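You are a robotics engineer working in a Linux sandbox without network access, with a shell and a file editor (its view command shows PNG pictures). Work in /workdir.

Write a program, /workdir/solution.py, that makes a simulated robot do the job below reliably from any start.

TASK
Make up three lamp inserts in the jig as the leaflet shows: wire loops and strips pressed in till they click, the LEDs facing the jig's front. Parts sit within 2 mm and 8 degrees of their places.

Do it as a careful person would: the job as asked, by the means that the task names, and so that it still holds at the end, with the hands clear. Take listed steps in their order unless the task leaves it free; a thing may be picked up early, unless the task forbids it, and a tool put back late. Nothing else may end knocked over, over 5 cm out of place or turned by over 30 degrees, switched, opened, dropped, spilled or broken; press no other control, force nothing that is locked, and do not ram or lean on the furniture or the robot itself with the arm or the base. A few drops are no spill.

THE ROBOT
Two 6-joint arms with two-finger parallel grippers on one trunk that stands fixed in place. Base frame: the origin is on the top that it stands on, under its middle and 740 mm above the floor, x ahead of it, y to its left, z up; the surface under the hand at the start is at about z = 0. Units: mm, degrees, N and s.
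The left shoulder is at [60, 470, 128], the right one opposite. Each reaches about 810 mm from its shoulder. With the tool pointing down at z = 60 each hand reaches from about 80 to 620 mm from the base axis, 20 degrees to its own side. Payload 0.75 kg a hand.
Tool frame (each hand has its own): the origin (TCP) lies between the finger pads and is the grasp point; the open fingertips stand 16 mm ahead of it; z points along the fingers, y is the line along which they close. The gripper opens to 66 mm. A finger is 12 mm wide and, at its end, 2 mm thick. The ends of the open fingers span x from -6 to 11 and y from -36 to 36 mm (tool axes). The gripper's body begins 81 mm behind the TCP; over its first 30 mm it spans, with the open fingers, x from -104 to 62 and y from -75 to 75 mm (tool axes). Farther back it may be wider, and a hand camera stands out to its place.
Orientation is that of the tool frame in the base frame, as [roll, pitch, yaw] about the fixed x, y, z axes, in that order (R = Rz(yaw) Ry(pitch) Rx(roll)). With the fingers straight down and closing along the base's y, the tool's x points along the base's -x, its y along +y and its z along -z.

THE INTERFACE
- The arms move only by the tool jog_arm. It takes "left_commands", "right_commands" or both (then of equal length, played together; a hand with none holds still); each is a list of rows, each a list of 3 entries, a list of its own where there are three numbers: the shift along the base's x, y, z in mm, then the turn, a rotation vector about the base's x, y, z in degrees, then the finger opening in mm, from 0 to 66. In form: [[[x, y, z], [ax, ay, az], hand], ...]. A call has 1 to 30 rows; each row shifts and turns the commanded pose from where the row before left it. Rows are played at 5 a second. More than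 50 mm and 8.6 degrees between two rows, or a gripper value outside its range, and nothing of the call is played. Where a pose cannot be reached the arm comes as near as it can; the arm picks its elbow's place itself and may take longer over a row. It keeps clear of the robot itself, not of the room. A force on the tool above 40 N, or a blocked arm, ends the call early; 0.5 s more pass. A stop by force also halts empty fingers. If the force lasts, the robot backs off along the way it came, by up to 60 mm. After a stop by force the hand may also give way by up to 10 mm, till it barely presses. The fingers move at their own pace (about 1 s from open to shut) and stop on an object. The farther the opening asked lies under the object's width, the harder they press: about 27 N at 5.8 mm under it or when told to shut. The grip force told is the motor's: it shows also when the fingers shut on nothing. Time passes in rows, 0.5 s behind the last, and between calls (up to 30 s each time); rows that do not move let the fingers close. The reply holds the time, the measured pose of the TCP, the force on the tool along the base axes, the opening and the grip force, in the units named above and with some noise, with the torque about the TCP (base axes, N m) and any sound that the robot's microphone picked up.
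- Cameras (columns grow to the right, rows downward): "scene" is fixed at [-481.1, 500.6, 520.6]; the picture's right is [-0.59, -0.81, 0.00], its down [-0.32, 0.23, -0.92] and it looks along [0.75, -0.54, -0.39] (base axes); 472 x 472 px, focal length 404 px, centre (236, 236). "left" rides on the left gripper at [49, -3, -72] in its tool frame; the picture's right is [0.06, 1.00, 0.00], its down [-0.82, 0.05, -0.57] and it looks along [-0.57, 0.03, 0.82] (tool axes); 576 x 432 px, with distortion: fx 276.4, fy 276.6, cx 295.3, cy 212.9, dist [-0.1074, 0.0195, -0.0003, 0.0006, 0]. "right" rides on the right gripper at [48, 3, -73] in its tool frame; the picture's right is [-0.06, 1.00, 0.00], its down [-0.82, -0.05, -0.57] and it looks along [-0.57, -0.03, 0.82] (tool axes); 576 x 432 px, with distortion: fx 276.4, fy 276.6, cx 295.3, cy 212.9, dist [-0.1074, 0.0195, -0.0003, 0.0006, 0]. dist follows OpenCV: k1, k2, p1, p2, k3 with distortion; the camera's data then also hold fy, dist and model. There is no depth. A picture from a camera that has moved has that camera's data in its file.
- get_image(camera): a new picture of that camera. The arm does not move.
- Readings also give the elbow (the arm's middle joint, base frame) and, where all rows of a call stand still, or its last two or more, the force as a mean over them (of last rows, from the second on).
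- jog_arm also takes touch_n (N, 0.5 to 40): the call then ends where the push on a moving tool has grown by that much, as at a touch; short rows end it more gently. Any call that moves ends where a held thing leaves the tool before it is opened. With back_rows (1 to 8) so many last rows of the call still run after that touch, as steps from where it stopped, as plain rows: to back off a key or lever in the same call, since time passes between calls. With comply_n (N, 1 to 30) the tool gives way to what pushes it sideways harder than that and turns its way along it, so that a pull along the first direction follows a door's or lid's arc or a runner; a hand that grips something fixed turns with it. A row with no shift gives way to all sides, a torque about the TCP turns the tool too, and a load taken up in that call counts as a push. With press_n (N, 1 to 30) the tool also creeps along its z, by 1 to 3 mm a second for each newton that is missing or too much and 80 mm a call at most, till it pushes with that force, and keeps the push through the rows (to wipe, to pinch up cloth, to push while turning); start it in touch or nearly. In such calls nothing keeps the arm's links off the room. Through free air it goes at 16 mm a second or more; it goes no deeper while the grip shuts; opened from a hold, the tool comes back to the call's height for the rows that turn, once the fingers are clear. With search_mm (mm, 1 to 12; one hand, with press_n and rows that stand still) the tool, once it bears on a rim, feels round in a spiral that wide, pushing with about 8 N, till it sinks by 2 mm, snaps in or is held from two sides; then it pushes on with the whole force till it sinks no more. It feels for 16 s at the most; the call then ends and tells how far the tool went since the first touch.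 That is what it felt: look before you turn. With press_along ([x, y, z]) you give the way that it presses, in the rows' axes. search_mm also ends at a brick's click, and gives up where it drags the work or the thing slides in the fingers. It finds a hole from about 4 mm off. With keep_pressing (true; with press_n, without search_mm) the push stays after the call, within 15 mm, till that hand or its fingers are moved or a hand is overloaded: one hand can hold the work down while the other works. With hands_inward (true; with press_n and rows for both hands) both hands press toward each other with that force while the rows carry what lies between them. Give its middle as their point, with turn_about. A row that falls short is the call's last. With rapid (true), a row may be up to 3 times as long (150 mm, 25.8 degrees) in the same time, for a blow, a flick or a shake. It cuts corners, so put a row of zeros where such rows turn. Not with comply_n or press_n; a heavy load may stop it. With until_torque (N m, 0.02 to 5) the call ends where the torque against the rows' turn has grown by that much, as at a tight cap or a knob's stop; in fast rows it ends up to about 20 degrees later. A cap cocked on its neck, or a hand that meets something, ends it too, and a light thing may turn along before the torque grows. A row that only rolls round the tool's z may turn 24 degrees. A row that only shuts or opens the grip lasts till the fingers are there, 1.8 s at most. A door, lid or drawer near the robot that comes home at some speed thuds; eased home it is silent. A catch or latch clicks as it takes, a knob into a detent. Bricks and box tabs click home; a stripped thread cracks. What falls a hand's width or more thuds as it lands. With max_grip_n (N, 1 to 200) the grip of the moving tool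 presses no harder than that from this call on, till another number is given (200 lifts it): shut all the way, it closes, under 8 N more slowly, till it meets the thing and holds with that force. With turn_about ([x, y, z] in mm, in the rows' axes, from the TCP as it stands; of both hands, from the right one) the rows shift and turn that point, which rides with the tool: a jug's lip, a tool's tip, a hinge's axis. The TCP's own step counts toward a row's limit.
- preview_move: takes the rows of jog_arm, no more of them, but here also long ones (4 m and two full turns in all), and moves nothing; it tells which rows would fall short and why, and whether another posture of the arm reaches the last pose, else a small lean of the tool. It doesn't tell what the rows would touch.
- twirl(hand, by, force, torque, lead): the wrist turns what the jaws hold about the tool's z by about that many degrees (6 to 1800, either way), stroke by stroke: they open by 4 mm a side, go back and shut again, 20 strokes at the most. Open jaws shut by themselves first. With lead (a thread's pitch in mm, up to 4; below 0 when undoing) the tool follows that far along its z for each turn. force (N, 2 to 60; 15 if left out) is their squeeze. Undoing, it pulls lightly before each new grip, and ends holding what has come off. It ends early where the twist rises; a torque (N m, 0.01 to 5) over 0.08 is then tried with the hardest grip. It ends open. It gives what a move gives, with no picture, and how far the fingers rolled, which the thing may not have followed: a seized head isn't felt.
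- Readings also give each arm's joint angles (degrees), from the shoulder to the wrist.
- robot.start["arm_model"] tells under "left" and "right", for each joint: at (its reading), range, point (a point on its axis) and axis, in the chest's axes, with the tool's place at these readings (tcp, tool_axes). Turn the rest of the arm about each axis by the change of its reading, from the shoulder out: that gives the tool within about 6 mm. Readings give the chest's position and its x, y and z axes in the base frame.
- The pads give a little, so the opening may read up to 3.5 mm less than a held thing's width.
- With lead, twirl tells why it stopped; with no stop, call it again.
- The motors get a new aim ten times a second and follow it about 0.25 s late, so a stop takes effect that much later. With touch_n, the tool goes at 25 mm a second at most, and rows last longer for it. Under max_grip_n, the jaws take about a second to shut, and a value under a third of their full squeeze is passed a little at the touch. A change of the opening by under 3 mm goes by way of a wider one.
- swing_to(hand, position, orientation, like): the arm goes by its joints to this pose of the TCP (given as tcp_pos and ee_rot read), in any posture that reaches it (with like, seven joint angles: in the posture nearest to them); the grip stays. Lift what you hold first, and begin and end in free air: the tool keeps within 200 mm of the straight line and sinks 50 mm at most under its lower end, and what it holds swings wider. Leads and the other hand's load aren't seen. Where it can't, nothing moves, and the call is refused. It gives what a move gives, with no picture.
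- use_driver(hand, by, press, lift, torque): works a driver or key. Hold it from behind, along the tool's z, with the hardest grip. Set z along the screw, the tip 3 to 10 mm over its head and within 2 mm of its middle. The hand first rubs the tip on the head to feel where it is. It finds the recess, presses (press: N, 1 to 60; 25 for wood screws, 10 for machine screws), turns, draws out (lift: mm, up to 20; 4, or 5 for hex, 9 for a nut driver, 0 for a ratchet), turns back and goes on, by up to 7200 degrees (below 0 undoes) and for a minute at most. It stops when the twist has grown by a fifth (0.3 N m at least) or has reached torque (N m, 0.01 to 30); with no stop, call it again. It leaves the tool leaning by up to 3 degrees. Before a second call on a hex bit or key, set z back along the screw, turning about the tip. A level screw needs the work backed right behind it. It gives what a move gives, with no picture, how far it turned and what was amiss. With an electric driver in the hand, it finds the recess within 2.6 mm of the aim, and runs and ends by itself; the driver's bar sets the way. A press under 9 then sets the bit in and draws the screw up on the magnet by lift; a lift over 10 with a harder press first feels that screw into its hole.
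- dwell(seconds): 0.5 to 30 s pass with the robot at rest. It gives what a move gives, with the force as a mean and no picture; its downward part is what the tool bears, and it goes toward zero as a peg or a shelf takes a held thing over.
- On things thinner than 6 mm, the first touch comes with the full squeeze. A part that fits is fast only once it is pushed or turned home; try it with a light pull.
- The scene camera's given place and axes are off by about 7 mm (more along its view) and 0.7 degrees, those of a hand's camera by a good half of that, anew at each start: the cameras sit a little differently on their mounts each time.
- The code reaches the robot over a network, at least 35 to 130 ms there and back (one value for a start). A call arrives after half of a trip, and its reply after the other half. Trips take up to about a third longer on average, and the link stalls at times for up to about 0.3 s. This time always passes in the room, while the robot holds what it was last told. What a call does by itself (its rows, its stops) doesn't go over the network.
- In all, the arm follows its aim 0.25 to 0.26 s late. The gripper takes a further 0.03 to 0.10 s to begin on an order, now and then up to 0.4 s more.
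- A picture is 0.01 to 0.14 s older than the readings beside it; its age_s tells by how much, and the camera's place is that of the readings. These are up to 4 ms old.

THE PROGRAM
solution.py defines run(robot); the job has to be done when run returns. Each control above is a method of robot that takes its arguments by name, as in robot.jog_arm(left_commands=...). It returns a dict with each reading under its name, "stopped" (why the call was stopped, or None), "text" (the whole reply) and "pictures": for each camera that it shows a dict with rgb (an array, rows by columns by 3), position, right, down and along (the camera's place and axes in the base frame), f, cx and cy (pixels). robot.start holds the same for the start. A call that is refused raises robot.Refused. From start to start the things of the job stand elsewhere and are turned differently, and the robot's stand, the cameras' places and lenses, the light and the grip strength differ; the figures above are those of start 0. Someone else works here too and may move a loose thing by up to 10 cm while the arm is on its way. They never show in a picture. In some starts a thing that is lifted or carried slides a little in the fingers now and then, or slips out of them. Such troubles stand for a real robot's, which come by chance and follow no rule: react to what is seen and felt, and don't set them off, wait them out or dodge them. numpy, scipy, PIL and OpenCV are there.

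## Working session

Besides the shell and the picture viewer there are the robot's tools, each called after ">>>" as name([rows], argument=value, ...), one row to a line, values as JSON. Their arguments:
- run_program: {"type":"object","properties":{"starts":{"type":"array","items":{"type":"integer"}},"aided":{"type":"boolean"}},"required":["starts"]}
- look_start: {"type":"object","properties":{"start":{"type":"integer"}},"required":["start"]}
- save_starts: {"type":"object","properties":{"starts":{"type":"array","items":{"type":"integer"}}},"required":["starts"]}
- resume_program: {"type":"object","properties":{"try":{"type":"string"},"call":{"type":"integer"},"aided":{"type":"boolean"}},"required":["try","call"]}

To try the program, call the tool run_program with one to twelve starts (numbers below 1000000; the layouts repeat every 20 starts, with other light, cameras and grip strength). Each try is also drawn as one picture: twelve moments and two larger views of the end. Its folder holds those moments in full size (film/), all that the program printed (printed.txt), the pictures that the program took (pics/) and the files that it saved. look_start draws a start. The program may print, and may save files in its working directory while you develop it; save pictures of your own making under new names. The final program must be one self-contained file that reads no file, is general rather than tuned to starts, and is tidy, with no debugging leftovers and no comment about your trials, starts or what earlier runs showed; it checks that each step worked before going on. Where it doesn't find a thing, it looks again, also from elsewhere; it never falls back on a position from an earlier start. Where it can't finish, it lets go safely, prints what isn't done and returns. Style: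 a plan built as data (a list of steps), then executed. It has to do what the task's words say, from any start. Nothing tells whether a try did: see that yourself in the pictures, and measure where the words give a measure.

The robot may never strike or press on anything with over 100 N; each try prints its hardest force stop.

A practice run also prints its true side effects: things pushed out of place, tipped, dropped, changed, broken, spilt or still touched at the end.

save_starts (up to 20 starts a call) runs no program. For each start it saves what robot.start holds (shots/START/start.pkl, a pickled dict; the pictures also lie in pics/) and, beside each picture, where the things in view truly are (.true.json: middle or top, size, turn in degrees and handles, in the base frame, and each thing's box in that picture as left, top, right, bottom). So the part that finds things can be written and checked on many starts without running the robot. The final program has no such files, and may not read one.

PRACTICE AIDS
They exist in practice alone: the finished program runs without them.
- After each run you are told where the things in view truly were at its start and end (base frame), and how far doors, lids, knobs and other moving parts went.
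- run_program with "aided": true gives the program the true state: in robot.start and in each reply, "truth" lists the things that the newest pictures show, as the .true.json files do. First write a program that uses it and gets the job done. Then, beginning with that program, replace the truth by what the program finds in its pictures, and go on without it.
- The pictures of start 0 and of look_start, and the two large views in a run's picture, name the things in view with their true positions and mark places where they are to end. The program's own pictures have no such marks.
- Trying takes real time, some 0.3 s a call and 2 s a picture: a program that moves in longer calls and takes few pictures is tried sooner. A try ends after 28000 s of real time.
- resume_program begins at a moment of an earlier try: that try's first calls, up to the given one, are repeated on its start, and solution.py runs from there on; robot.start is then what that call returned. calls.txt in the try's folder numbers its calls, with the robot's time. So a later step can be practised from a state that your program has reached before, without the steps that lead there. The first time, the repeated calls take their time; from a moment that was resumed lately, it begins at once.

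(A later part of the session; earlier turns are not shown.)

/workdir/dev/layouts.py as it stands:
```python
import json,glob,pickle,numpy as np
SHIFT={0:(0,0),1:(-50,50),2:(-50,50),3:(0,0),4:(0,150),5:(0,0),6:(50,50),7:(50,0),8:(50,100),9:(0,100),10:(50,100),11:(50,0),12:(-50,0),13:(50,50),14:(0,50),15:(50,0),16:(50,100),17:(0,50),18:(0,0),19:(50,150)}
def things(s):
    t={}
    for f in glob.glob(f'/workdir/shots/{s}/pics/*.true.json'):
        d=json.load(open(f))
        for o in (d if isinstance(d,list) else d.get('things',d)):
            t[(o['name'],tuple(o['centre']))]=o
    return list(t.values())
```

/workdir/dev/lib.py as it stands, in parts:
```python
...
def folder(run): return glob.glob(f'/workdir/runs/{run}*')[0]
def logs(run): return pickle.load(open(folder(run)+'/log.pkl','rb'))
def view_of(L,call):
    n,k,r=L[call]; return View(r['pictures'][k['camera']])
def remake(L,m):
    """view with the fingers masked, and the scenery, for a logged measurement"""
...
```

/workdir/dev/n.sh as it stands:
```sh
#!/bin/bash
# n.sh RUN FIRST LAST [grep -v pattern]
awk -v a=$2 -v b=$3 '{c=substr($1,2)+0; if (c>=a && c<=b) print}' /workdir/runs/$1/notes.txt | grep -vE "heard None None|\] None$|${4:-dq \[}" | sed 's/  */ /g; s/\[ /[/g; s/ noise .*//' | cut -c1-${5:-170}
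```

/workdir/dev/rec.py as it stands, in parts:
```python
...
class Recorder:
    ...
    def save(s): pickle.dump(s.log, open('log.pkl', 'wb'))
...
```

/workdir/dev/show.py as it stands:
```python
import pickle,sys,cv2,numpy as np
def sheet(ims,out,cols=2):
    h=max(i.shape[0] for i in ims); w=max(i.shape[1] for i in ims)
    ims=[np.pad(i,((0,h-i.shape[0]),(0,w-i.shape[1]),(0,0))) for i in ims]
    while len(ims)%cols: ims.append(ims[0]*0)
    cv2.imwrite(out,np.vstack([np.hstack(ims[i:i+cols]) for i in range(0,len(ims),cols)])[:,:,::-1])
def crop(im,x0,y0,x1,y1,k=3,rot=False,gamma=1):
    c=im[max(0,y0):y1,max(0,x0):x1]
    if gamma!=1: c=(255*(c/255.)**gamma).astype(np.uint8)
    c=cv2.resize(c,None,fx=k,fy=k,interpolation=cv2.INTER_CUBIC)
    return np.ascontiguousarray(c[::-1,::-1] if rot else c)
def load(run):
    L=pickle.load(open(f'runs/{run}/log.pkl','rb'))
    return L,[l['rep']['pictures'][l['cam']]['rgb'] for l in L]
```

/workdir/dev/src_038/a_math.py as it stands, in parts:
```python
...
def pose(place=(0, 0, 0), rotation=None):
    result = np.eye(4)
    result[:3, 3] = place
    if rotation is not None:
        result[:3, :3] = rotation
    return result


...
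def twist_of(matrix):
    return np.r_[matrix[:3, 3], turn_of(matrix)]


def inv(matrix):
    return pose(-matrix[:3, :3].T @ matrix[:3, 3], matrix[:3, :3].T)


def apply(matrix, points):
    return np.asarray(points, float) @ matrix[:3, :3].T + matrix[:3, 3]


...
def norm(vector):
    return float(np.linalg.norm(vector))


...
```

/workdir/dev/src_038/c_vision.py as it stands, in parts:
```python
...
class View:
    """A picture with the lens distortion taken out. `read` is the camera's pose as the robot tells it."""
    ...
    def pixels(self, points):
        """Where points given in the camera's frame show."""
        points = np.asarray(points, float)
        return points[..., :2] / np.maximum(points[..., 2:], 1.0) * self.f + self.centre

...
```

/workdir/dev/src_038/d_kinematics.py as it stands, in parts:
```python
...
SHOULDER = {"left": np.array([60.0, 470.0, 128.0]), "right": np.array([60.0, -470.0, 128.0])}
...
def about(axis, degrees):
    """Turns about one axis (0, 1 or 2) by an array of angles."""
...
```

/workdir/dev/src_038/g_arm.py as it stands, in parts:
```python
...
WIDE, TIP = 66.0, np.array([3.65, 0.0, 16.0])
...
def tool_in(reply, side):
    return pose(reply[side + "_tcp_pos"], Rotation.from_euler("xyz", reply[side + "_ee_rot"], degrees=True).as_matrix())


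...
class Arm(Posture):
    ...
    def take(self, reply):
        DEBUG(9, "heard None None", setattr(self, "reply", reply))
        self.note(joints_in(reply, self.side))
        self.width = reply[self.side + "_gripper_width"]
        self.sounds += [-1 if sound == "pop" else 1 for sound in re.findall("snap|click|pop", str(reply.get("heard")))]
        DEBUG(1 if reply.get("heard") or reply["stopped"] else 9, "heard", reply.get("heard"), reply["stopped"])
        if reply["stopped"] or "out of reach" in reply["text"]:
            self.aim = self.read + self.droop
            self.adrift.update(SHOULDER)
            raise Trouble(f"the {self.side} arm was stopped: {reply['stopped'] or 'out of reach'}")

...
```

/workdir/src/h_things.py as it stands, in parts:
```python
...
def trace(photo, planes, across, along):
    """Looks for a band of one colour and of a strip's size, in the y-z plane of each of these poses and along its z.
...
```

>>> resume_program(try="038_start150", call=280)

```text
start 150: the program ran to its end; ended at 1511 s after 842 calls; force stops 2, the hardest at 40 N; side effects: none; picture: runs/049_start150/film.png
truly, at the start (base frame, mm): switch cap middle [419.0, 145.0, 11.0], turned 151.0 degrees; switch cap middle [332.0, 292.0, 11.0], turned 103.0 degrees; switch cap middle [439.0, 230.0, 11.0], turned -80.0 degrees; wire loop middle [289.0, -129.0, 24.0], turned -90.0 degrees; wire loop middle [289.0, -174.0, 24.0], turned -90.0 degrees; light strip middle [417.0, 448.0, 156.0], turned 180.0 degrees; wire loop middle [289.0, -219.0, 24.0], turned -90.0 degrees; wire loop middle [341.0, -129.0, 24.0], turned -90.0 degrees; light strip middle [417.0, 390.0, 156.0], turned -180.0 degrees; wire loop middle [341.0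, -174.0, 24.0], turned -90.0 degrees; wire loop middle [341.0, -221.0, 24.0], turned -90.0 degrees; light strip middle [417.0, 332.0, 156.0], turned -180.0 degrees; insert leaflet middle [591.0, 163.0, 133.0], turned -92.0 degrees; white knob middle [270.0, -410.0, 8.0], turned -90.0 degrees; battery middle [363.0, -432.0, 35.0], turned -90.0 degrees; battery middle [363.0, -480.0, 35.0], turned -90.0 degrees
truly, at the end (base frame, mm): switch cap middle [317.0, 10.0, 23.0], turned 178.0 degrees; switch cap middle [317.0, 100.0, 23.0], turned -179.0 degrees; switch cap middle [317.0, 190.0, 23.0], turned 179.0 degrees; wire loop middle [331.0, 9.0, 28.0], turned -1.0 degrees; light strip middle [319.0, 10.0, 169.0], turned 176.0 degrees; wire loop middle [307.0, 10.0, 28.0], turned -2.0 degrees; light strip middle [58.0, 131.0, 5.0], turned 111.0 degrees; wire loop middle [307.0, 190.0, 28.0], turned 0.0 degrees; wire loop middle [307.0, 99.0, 28.0], turned 0.0 degrees; light strip middle [37.0, 225.0, 1.0], turned 19.0 degrees; led stick middle [407.0, -432.0, 44.0], turned -90.0 degrees; battery middle [363.0, -432.0, 35.0], turned -90.0 degrees; led stick middle [407.0, -480.0, 44.0], turned -90.0 degrees; battery middle [363.0, -480.0, 35.0], turned -90.0 degrees; led stick middle [407.0, -528.0, 44.0], turned -90.0 degrees; battery middle [363.0, -528.0, 35.0], turned -90.0 degrees
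/workdir/runs/038_start150/state10.pkl
[294] SLIDE from [319.54  65.49 158.61]
[295] width 0.40
strip in the right ring: the left arm was stopped: stopped in row 5 (left hand): the force on the tool passed its limit at 40 N (the readings are from after the stop); the commanded pose is now the measured one
[402] SLIDE from [318.73 156.33  57.93]
[403] width 0.40
strip in the middle ring: something is in the left hand's way
strip in the middle ring: the strip isn't seen where it was
putting back: something is in the left hand's way
strip in the middle ring: the strip doesn't go in
strip in the middle ring: the strip isn't seen where it was
putting back: the strip isn't seen where it was
[813] SLIDE from [318.71 247.86 105.19]
[814] width 0.40
strip in the left ring: the left arm was stopped: stopped in row 3 (left hand): the force on the tool passed its limit at 40 N (the readings are from after the stop); the commanded pose is now the measured one
strip in the left ring: the strip doesn't go in
putting back: the strip isn't seen where it was
strip in the left ring: no strip is found
strip in the left ring: no strip is found
Not done: strip in the middle ring; strip in the left ring
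calls 1122 pics 236 wall 1520 cpu 205
```

```bash
cd /workdir; grep -E "regain|meeting|TROUBLE|==|shut|SLIDE|snap|spot" runs/049_start150/notes.txt | sed 's/  */ /g; s/\[ /[/g' | cut -c1-150 | head -70
```

```text
[280] == 10 strip in the right ring wall 0
[291] shut 0.40 32.50 [-0.72 0.12 -0.74 0.43 0.19 -0.07]
[294] SLIDE from [319.54 65.49 158.61]
[296] TROUBLE the left arm was stopped: stopped in row 5 (left hand): the force on the tool passed its limit at 40 N (the readings are from after the 
[301] regain 0.40 0.30 [0. -32.79 -113.38 -8.4 0. -0. ]
[301] == 10 strip in the right ring wall 51
[301] meeting 0.46 right [250. 0. 70.] 180.00 [-0. 0.93 -0.36 0.09 10.49 163.44]
[316] shut 0.40 32.40 [0.07 0.04 -0.52 0.41 -0.76 -0.2 ]
[318] meeting 0.44 left [250. 0. 70.] 180.00 [-0. -0.86 -0.51 0. -2.84 37.63]
[332] shut 0.70 32.40 [-0.01 -0.12 -0.39 -0.47 -0.89 -0.43]
[382] heard snap None
[388] == 11 strip in the middle ring wall 216
[399] shut 0.40 33.10 [-0.8 -0.41 -0.59 -0.15 0.1 -0.05]
[402] SLIDE from [318.73 156.33 57.93]
[411] TROUBLE something is in the left hand's way
[414] regain 0.40 0.53 [0. -58.93 -30.75 -34.8 0. -0. ]
[415] == 11 strip in the middle ring wall 262
[415] meeting 0.65 right [150. 70. 150.] 150.00 [0. 1. 0.08 0.01 6.31 98.16]
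[424] shut 0.40 33.00 [-0.55 -0.57 0.12 -0.06 -0.14 0.12]
[426] meeting 0.46 left [150. 70. 150.] 150.00 [-0. -0.86 -0.5 -0. -2.09 37.55]
[433] TROUBLE the strip isn't seen where it was
[437] regain 0.40 0.08 [0. -7.12 25.14 -49.2 -0. 0. ]
[439] regain 0.40 0.25 [0. -217.5 -166.92 -46. 0. 0. ]
[441] regain 0.40 0.19 [0. 68.29 -137.8 16.4 -0. 0. ]
[441] meeting 0.58 left [250. 70. 150.] 135.00 [-0. -0.86 -0.5 0. -2.09 37.55]
[452] shut 0.40 33.10 [0.62 -0.5 0.57 -0.2 -0.38 0.18]
[607] spot 0.98 16.75
[614] TROUBLE something is in the left hand's way
[617] regain 0.40 0.24 [0. -40.96 -25.84 -16.4 -0. -0. ]
[619] regain 0.40 0.26 [-0. -38.38 -27.17 -14. -0. 0. ]
[619] == 11 strip in the middle ring wall 560
[764] TROUBLE the strip doesn't go in
[767] regain 0.40 0.51 [0. -60.3 -9.43 -34.8 0. -0. ]
[769] regain 0.40 0.19 [-0. 27.35 -83.09 4.4 0. -0. ]
[771] regain 0.40 0.06 [-0. 44.64 37.04 41.2 0. 0. ]
[772] == 11 strip in the middle ring wall 875
[772] meeting 0.67 right [150. 70. 150.] 150.00 [0. 1. 0.08 -0. 9.59 95.78]
[780] TROUBLE the strip isn't seen where it was
[783] regain 0.40 0.31 [-0. 2.16 12.37 6. 0. 0. ]
[784] spot 0.94 23.35
[796] TROUBLE the strip isn't seen where it was
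[796] == 12 strip in the left ring wall 932
[810] shut 0.40 33.00 [-1.26 0.51 -0.74 0. 0.28 0.09]
[813] SLIDE from [318.71 247.86 105.19]
[815] TROUBLE the left arm was stopped: stopped in row 3 (left hand): the force on the tool passed its limit at 40 N (the readings are from after the 
[820] regain 0.40 0.25 [-0. -25.21 -86.76 -8.4 0. 0. ]
[822] regain 0.40 0.37 [0. -25.72 -83.57 -10.8 0. 0. ]
[822] == 12 strip in the left ring wall 975
[822] meeting 0.61 right [150. 70. 150.] 150.00 [0. 0.95 -0.33 -0.1 1.47 141.74]
[833] shut 0.40 32.80 [0.74 -0.13 -0.64 -0.06 -0.36 -0.28]
[835] meeting 0.47 left [150. 70. 150.] 150.00 [-0. -0.86 -0.51 0. -3.36 38.24]
[844] shut 0.40 32.90 [-0.88 -0.33 -0.43 -0.24 -0.1 0.3 ]
[958] TROUBLE the strip doesn't go in
[961] regain 0.40 0.12 [0. -17.84 -39.98 -8.4 0. 0. ]
[963] regain 0.40 0.11 [0. 2.63 78.42 65.2 -0. -0. ]
[965] regain 0.40 0.46 [0. -0.3 -24.98 -10.8 0. 0. ]
[1106] spot 1.00 30.00
[1119] TROUBLE the strip isn't seen where it was
[1119] == 12 strip in the left ring wall 1509
[1119] TROUBLE no strip is found
[1119] == 12 strip in the left ring wall 1509
[1119] TROUBLE no strip is found
```

```bash
cd /workdir; cat dev/seen.py | head -30; dev/n.sh 049_start150 822 866 'dq \[|step \[|see jig|see ring|settled|vantage|see cap False 0.00' 130 | head -60; python3 dev/seen.py 049_start150 822 853 strip
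```

```text
# seen.py RUN FIRST LAST [kind] : overlays of the measurements between two calls
exec(open('/workdir/dev/lib.py').read())
L,M=logs(sys.argv[1]); ims=[]
for m in M:
    if int(sys.argv[2])<=m[0]<=int(sys.argv[3]) and (len(sys.argv)<5 or m[1] in sys.argv[4].split(',')):
        ims.append(lab(overlay(view_of(L,m[0]),[(KINDS[m[1]].shape,m[3])],size=230),f'{m[0]} {m[1]} {m[4]:.2f} {m[5]}'))
sheet(ims,'/workdir/view/a.png',3)
[822] regain 0.40 0.37 [0. -25.72 -83.57 -10.8 0. 0. ]
[822] see strip True 0.79 inn [5.21 7.3 5.16 1.94 -0.28 2.66] prior [5.64 9.83 7.31 3.6 1.35 1.28]
[822] == 12 strip in the left ring wall 975
[822] meeting 0.61 right [150. 70. 150.] 150.00 [0. 0.95 -0.33 -0.1 1.47 141.74]
[826] see strip True 0.54 inn [3.94 -12.38 42.27 -3.38 -2.21 -4.78] prior [6.96 6.14 7.36 1.65 1.56 1.68]
[828] see strip True 0.50 inn [-13.61 -9.88 26.82 -2.67 3.09 0.69] prior [7.73 4.44 6.52 1.25 1.55 1.66]
[830] see strip True 0.63 inn [1.04 -1.13 2.25 -0.38 1.19 -0.12] prior [0.91 3.14 1.51 0.99 0.74 1.21]
[833] shut 0.40 32.80 [0.74 -0.13 -0.64 -0.06 -0.36 -0.28]
[835] meeting 0.47 left [150. 70. 150.] 150.00 [-0. -0.86 -0.51 0. -3.36 38.24]
[838] see strip True 0.70 inn [2.02 -14.2 -27.6 -2.46 -1.6 -1.83] prior [3.55 4.57 7. 1.96 1.34 1.23]
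[840] see strip True 0.94 inn [-8.75 1.12 -3.44 0.16 1.06 0.76] prior [4.5 3.18 5.09 1.29 1.26 1.43]
[842] see strip True 0.73 inn [-0.25 0.45 -0.75 -0.02 -0.29 -0.05] prior [0.62 2.26 1.83 1.08 0.77 1.21]
[844] shut 0.40 32.90 [-0.88 -0.33 -0.43 -0.24 -0.1 0.3 ]
[849] see strip True 0.81 inn [0.45 8.47 5.63 5.25 -0.76 -0.06] prior [0.72 2.96 1.19 2.5 0.64 0.64]
[849] see cap True 0.79 inn [0.11 -1.12 1.79 -0.83 0.38 0.14] prior [0.64 1.26 0.82 0.74 0.81 1.18]
[850] see cap False 0.23 inn [-0.59 -0.13 -0.3 -0.17 -0.01 -0.6 ] prior [5.54 4.57 7.6 1.15 1.1 1.09]
[850] see cap False 0.41 inn [13.32 -18.66 25.12 -5.58 -1.28 -7.1 ] prior [6.33 5.12 8.71 3.25 3.23 6.11]
[850] see strip True 0.51 inn [4.15 -6.91 17.93 -2.63 0.36 0.7 ] prior [6.3 4. 8.72 2.01 1.09 1.09]
[850] doubt True True [0.75 1.95 1.23 1.79 0.53 0.87] pinch [-3.83 -0.01 -0.56 0.21 -6.04 -0.34]
[851] see strip True 0.85 inn [-0.08 8.36 -1.43 5.05 -0.23 -0.11] prior [0.53 5.62 2.43 4.79 0.5 0.77]
[851] see cap True 0.77 inn [-0.04 -1.17 1.07 -0.03 -0. 0.04] prior [0.57 1.13 0.7 0.55 0.6 0.69]
[852] see cap False 0.21 inn [0.2 0.44 0.91 -0.06 0.02 0.16] prior [5.87 4.51 8.2 1.14 1.35 1.07]
[852] see cap False 0.45 inn [10.58 -6.51 12.9 -4.41 -2.53 -10.31] prior [6.64 5.06 9.24 3.24 3.32 6.11]
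[852] see strip False 0.00 inn [0. 0. 0. 0. 0. 0.] prior [6.5 4.05 9.3 2.42 1.43 1.15]
[852] doubt True True [0.59 2.06 1.71 2.23 0.48 0.9 ] pinch [-4.34 0.01 0.52 0.24 -11.04 -0.31]
[855] see strip True 0.78 inn [-0.11 -0.36 -1.02 1.81 -0.09 -0.07] prior [0.21 2.15 1.59 2.33 0.25 0.76]
[855] see cap True 0.88 inn [0.99 -2.22 0.35 -0.14 -0.15 0.14] prior [1.66 1.38 1.52 0.46 0.49 0.58]
[856] see cap False 0.24 inn [0.76 0.45 0.52 -1.05 -1.9 -1.25] prior [5.88 4.51 8.21 1.13 1.34 1.05]
[856] see cap False 0.36 inn [10.42 -0.65 -8.25 -3.09 -3.62 -11.56] prior [6.65 5.07 9.25 3.24 3.32 6.11]
[856] see strip False 0.17 inn [-18.37 1.67 19.16 -2.12 0.88 -1.71] prior [5.87 4.57 8.29 2.13 1.35 1.27]
[856] doubt True True [0.35 1.67 1.48 1.89 0.45 0.89] pinch [-3.52 0.02 0.34 0.24 -11.29 -0.27]
[861] see strip True 0.84 inn [-0.02 -0.16 -0.54 -0.18 -0.15 -0.17] prior [0.18 1.82 1.36 2.01 0.23 0.75]
[861] see cap True 0.89 inn [-0.3 -0.59 0.76 0.11 0.11 0.46] prior [0.45 0.65 0.75 0.4 0.4 0.49]
[862] see cap False 0.24 inn [1.09 0.29 1.16 -1.26 -2.05 -1.38] prior [5.89 4.52 8.22 1.12 1.34 1.04]
[862] see cap False 0.32 inn [10.97 0.67 -7.39 -1.12 -3.03 -10.26] prior [6.66 5.07 9.26 3.24 3.32 6.1 ]
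[862] see strip False 0.20 inn [-2.1 1.51 -0.46 1.64 1.28 0.01] prior [5.85 4.52 8.28 1.94 1.35 1.26]
[862] doubt True True [0.34 1.45 1.31 1.66 0.42 0.86] pinch [-3.33 0.03 0.44 0.26 -11.04 -0.26]
[866] see strip True 0.80 inn [0.02 -2.27 -2.05 2.85 -0.12 0.08] prior [0.26 2.74 1.52 2.57 0.28 0.76]
[866] see cap True 0.81 inn [0.08 -0.61 0.42 0.1 -0.1 -0.09] prior [0.46 0.66 0.54 0.62 0.63 1.08]
```

View /workdir/view/a.png

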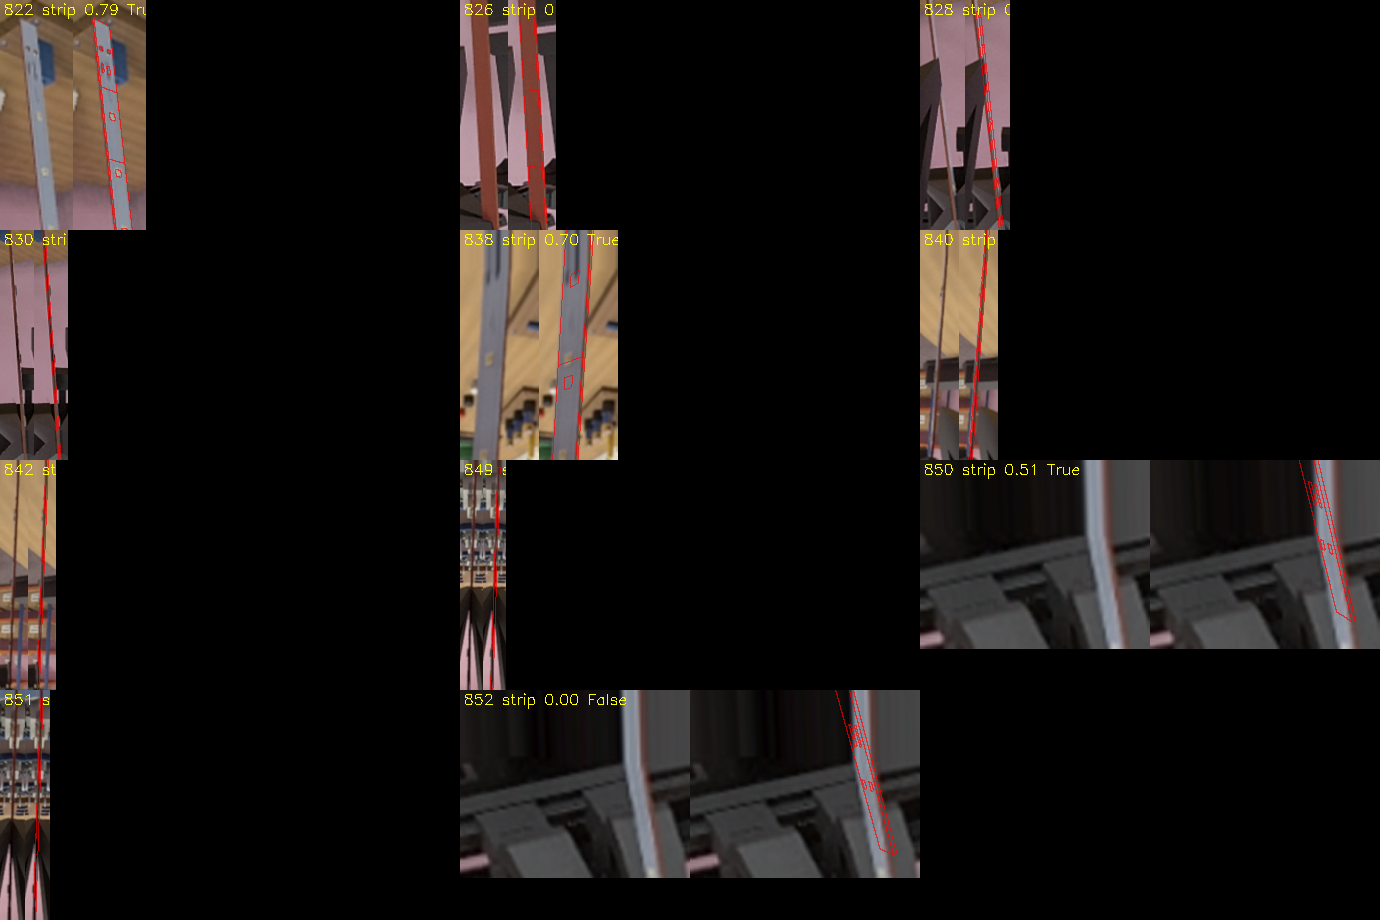

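```bash
cd /workdir; cat > dev/t_trace.py <<'E'
exec(open('/workdir/dev/lib.py').read())
import re
ims=[]
for run in sys.argv[1].split(','):
  L,M=logs(run)
  calls=[int(c) for c in re.findall(r'\[(\d+)\] regain',open(folder(run)+'/notes.txt').read())]
  for c in calls:
    if len(sys.argv)>2 and str(c) not in sys.argv[2].split(','): continue
    m=next(m for m in M if m[0]==c and m[1]=='jig')
    v,_=remake(L,m); v.at=np.eye(4)
    n=max(i for i in L if i<c and L[i][0]=='jog_arm'); r=L[n][2]
    side=min(SHOULDER,key=lambda s:r[s+'_gripper_width'])
    cam=View(L[c][2]['pictures'][L[c][1]['camera']]).read
    tip=inv(cam)@tool_in(r,side)@pose(TIP)
    sat=min((at for k,at in m[9] if k=='strip'),key=lambda at:norm((inv(at)@tip)[:2,3]))
    pinched=pose(Z*(inv(sat)@tip)[2,3])
    F=trace(v,sat@pinched@about(0,np.arange(-70,70,0.8)),24,300)
    other=next(f for f in F if abs(twist_of(inv(F[0][1])@f[1])[3])>8)
    print(run,c,round(F[0][0],2),twist_of(inv(sat)@F[0][1])[1:4],'next',round(other[0],2))
    im=(np.square(v.image).clip(0,1)*255).astype(np.uint8).copy()
    p=v.pixels(apply(F[0][1],[(0,-8,0),(0,8,0),(0,8,288),(0,-8,288)])).astype(np.int32)
    cv2.polylines(im,[p],True,(0,255,0),1); cv2.putText(im,f'{c} {F[0][0]:.2f}',(10,30),0,1,(255,255,0),2)
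    ims.append(cv2.resize(im,None,fx=.6,fy=.6,interpolation=cv2.INTER_AREA))
from PIL import Image
h,w=ims[0].shape[:2]; W=Image.new('RGB',(w*3,h*((len(ims)+2)//3)))
for j,im in enumerate(ims): W.paste(Image.fromarray(im),(j%3*w,j//3*h))
W.save('/workdir/view/a.png')
E
python3 dev/t_trace.py 049_start150 301,414,437,439,617,767,820,822,961
```

```text
049_start150 301 0.32 [ -41.23 -155.35  -10.  ] next 0.27
049_start150 414 0.61 [-58.24 -29.19 -34.8 ] next 0.06
049_start150 437 0.36 [-8.18 -6.15 -2.8 ] next 0.03
049_start150 439 0.24 [-170.42 -113.28  -46.8 ] next 0.15
049_start150 617 0.33 [ 197.06 -165.85   44.4 ] next 0.25
049_start150 767 0.51 [-53.11  -0.12 -34.8 ] next 0.03
049_start150 820 0.56 [-24.7  -91.95  -8.4 ] next 0.12
049_start150 822 0.85 [-25.57 -84.64  -9.2 ] next 0.12
049_start150 961 0.0 [-283.58  -69.57  -70.  ] next -0.08
```

View /workdir/view/a.png

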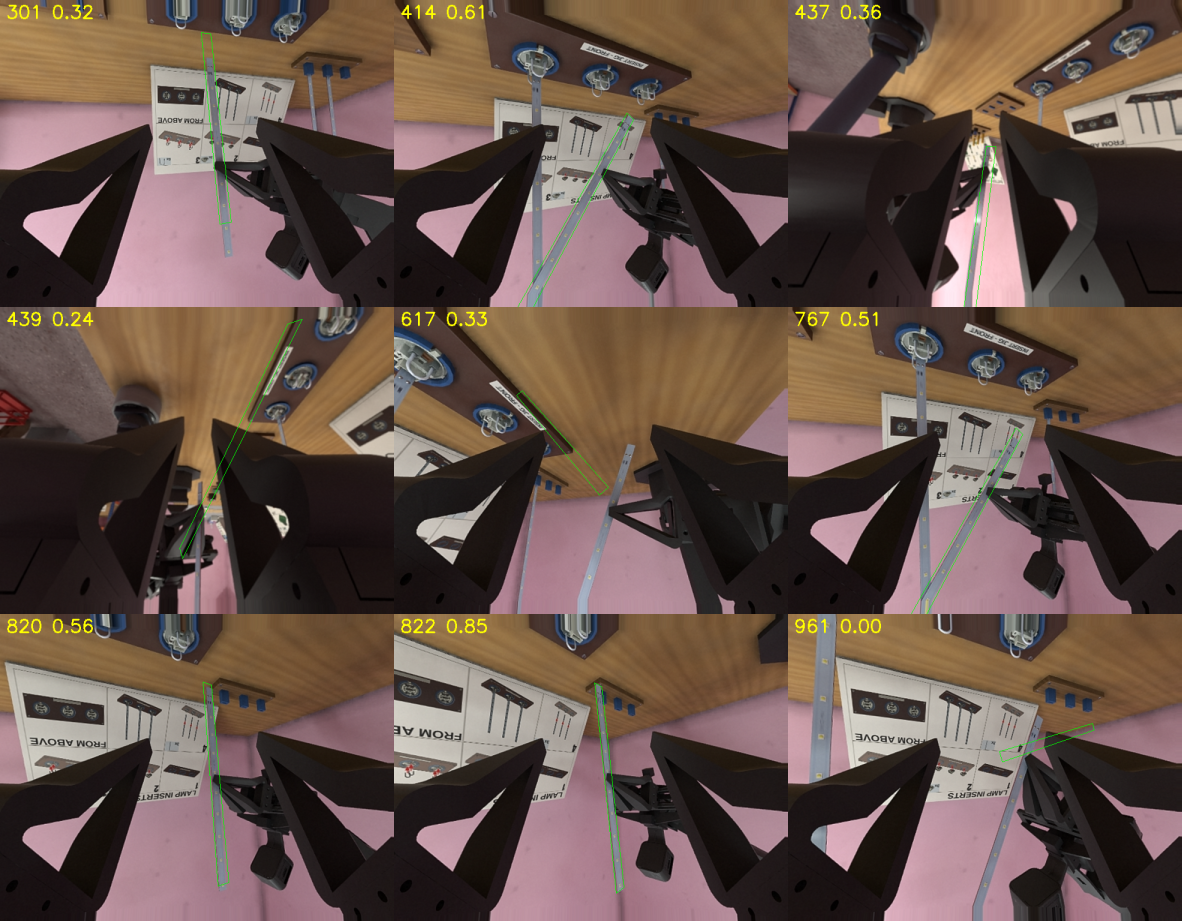

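```bash
cd /workdir; wc -l src/*; cat dev/final.sh; cat dev/exp.sh; cat dev/build.sh; ls dev
```

```text
    61 src/a_math.py
    69 src/b_shapes_core.py
   111 src/b_shapes_parts.py
   243 src/c_vision.py
    57 src/d_kinematics.py
   154 src/e_room.py
    72 src/f_belief.py
   263 src/g_arm.py
   188 src/h_things.py
   358 src/i_bench.py
   164 src/j_grasps.py
   495 src/k_work.py
  2235 total
#!/bin/bash
cd /workdir; cat src/*.py | grep -vE '^\s*DEBUG\(' > solution.py; python3 -m py_compile solution.py; python3 dev/lint.py solution.py
#!/bin/bash
cd /workdir; { cat src/*.py; echo; echo "LAST, LOUD, RESUME = 99, ${2:-0}, '${3}'"; cat dev/harness.py dev/$1; } > solution.py; python3 -m py_compile solution.py
#!/bin/bash
# build.sh LAST LOUD [RESUME]
cd /workdir; { cat src/*.py; echo; echo "LAST, LOUD, RESUME = ${1:-99}, ${2:-0}, '${3}'"; cat dev/harness.py; } > solution.py; python3 -m py_compile solution.py
base.py
blk.py
build.sh
capposes.pkl
drop.py
e1.py
e10.py
e11.py
e12.py
e13.py
e2.py
e3.py
e4.py
e5.py
e6.py
e7.py
e8.py
e9.py
ed.py
exp.sh
fallen.py
final.sh
fixposes.pkl
gain.py
gain_029_start41.pkl
gain_029_start50.pkl
gainf_029_start42.pkl
gainf_029_start49.pkl
hard.py
hard2.py
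harness.py
index.pkl
index.py
kin.py
layouts.py
lib.py
lint.py
models.py
mount4.pkl
n.sh
o.sh
obs.pkl
p.sh
p1.py
pics.py
pinch.py
pops.py
raw.py
raw_head.py
rec.py
seen.py
show.py
slide.py
solution_harness_038.py
src_021
src_027
src_029
src_032
src_036
src_038
stats.py
stripstat.py
synth.py
t_trace.py
tools.py
```

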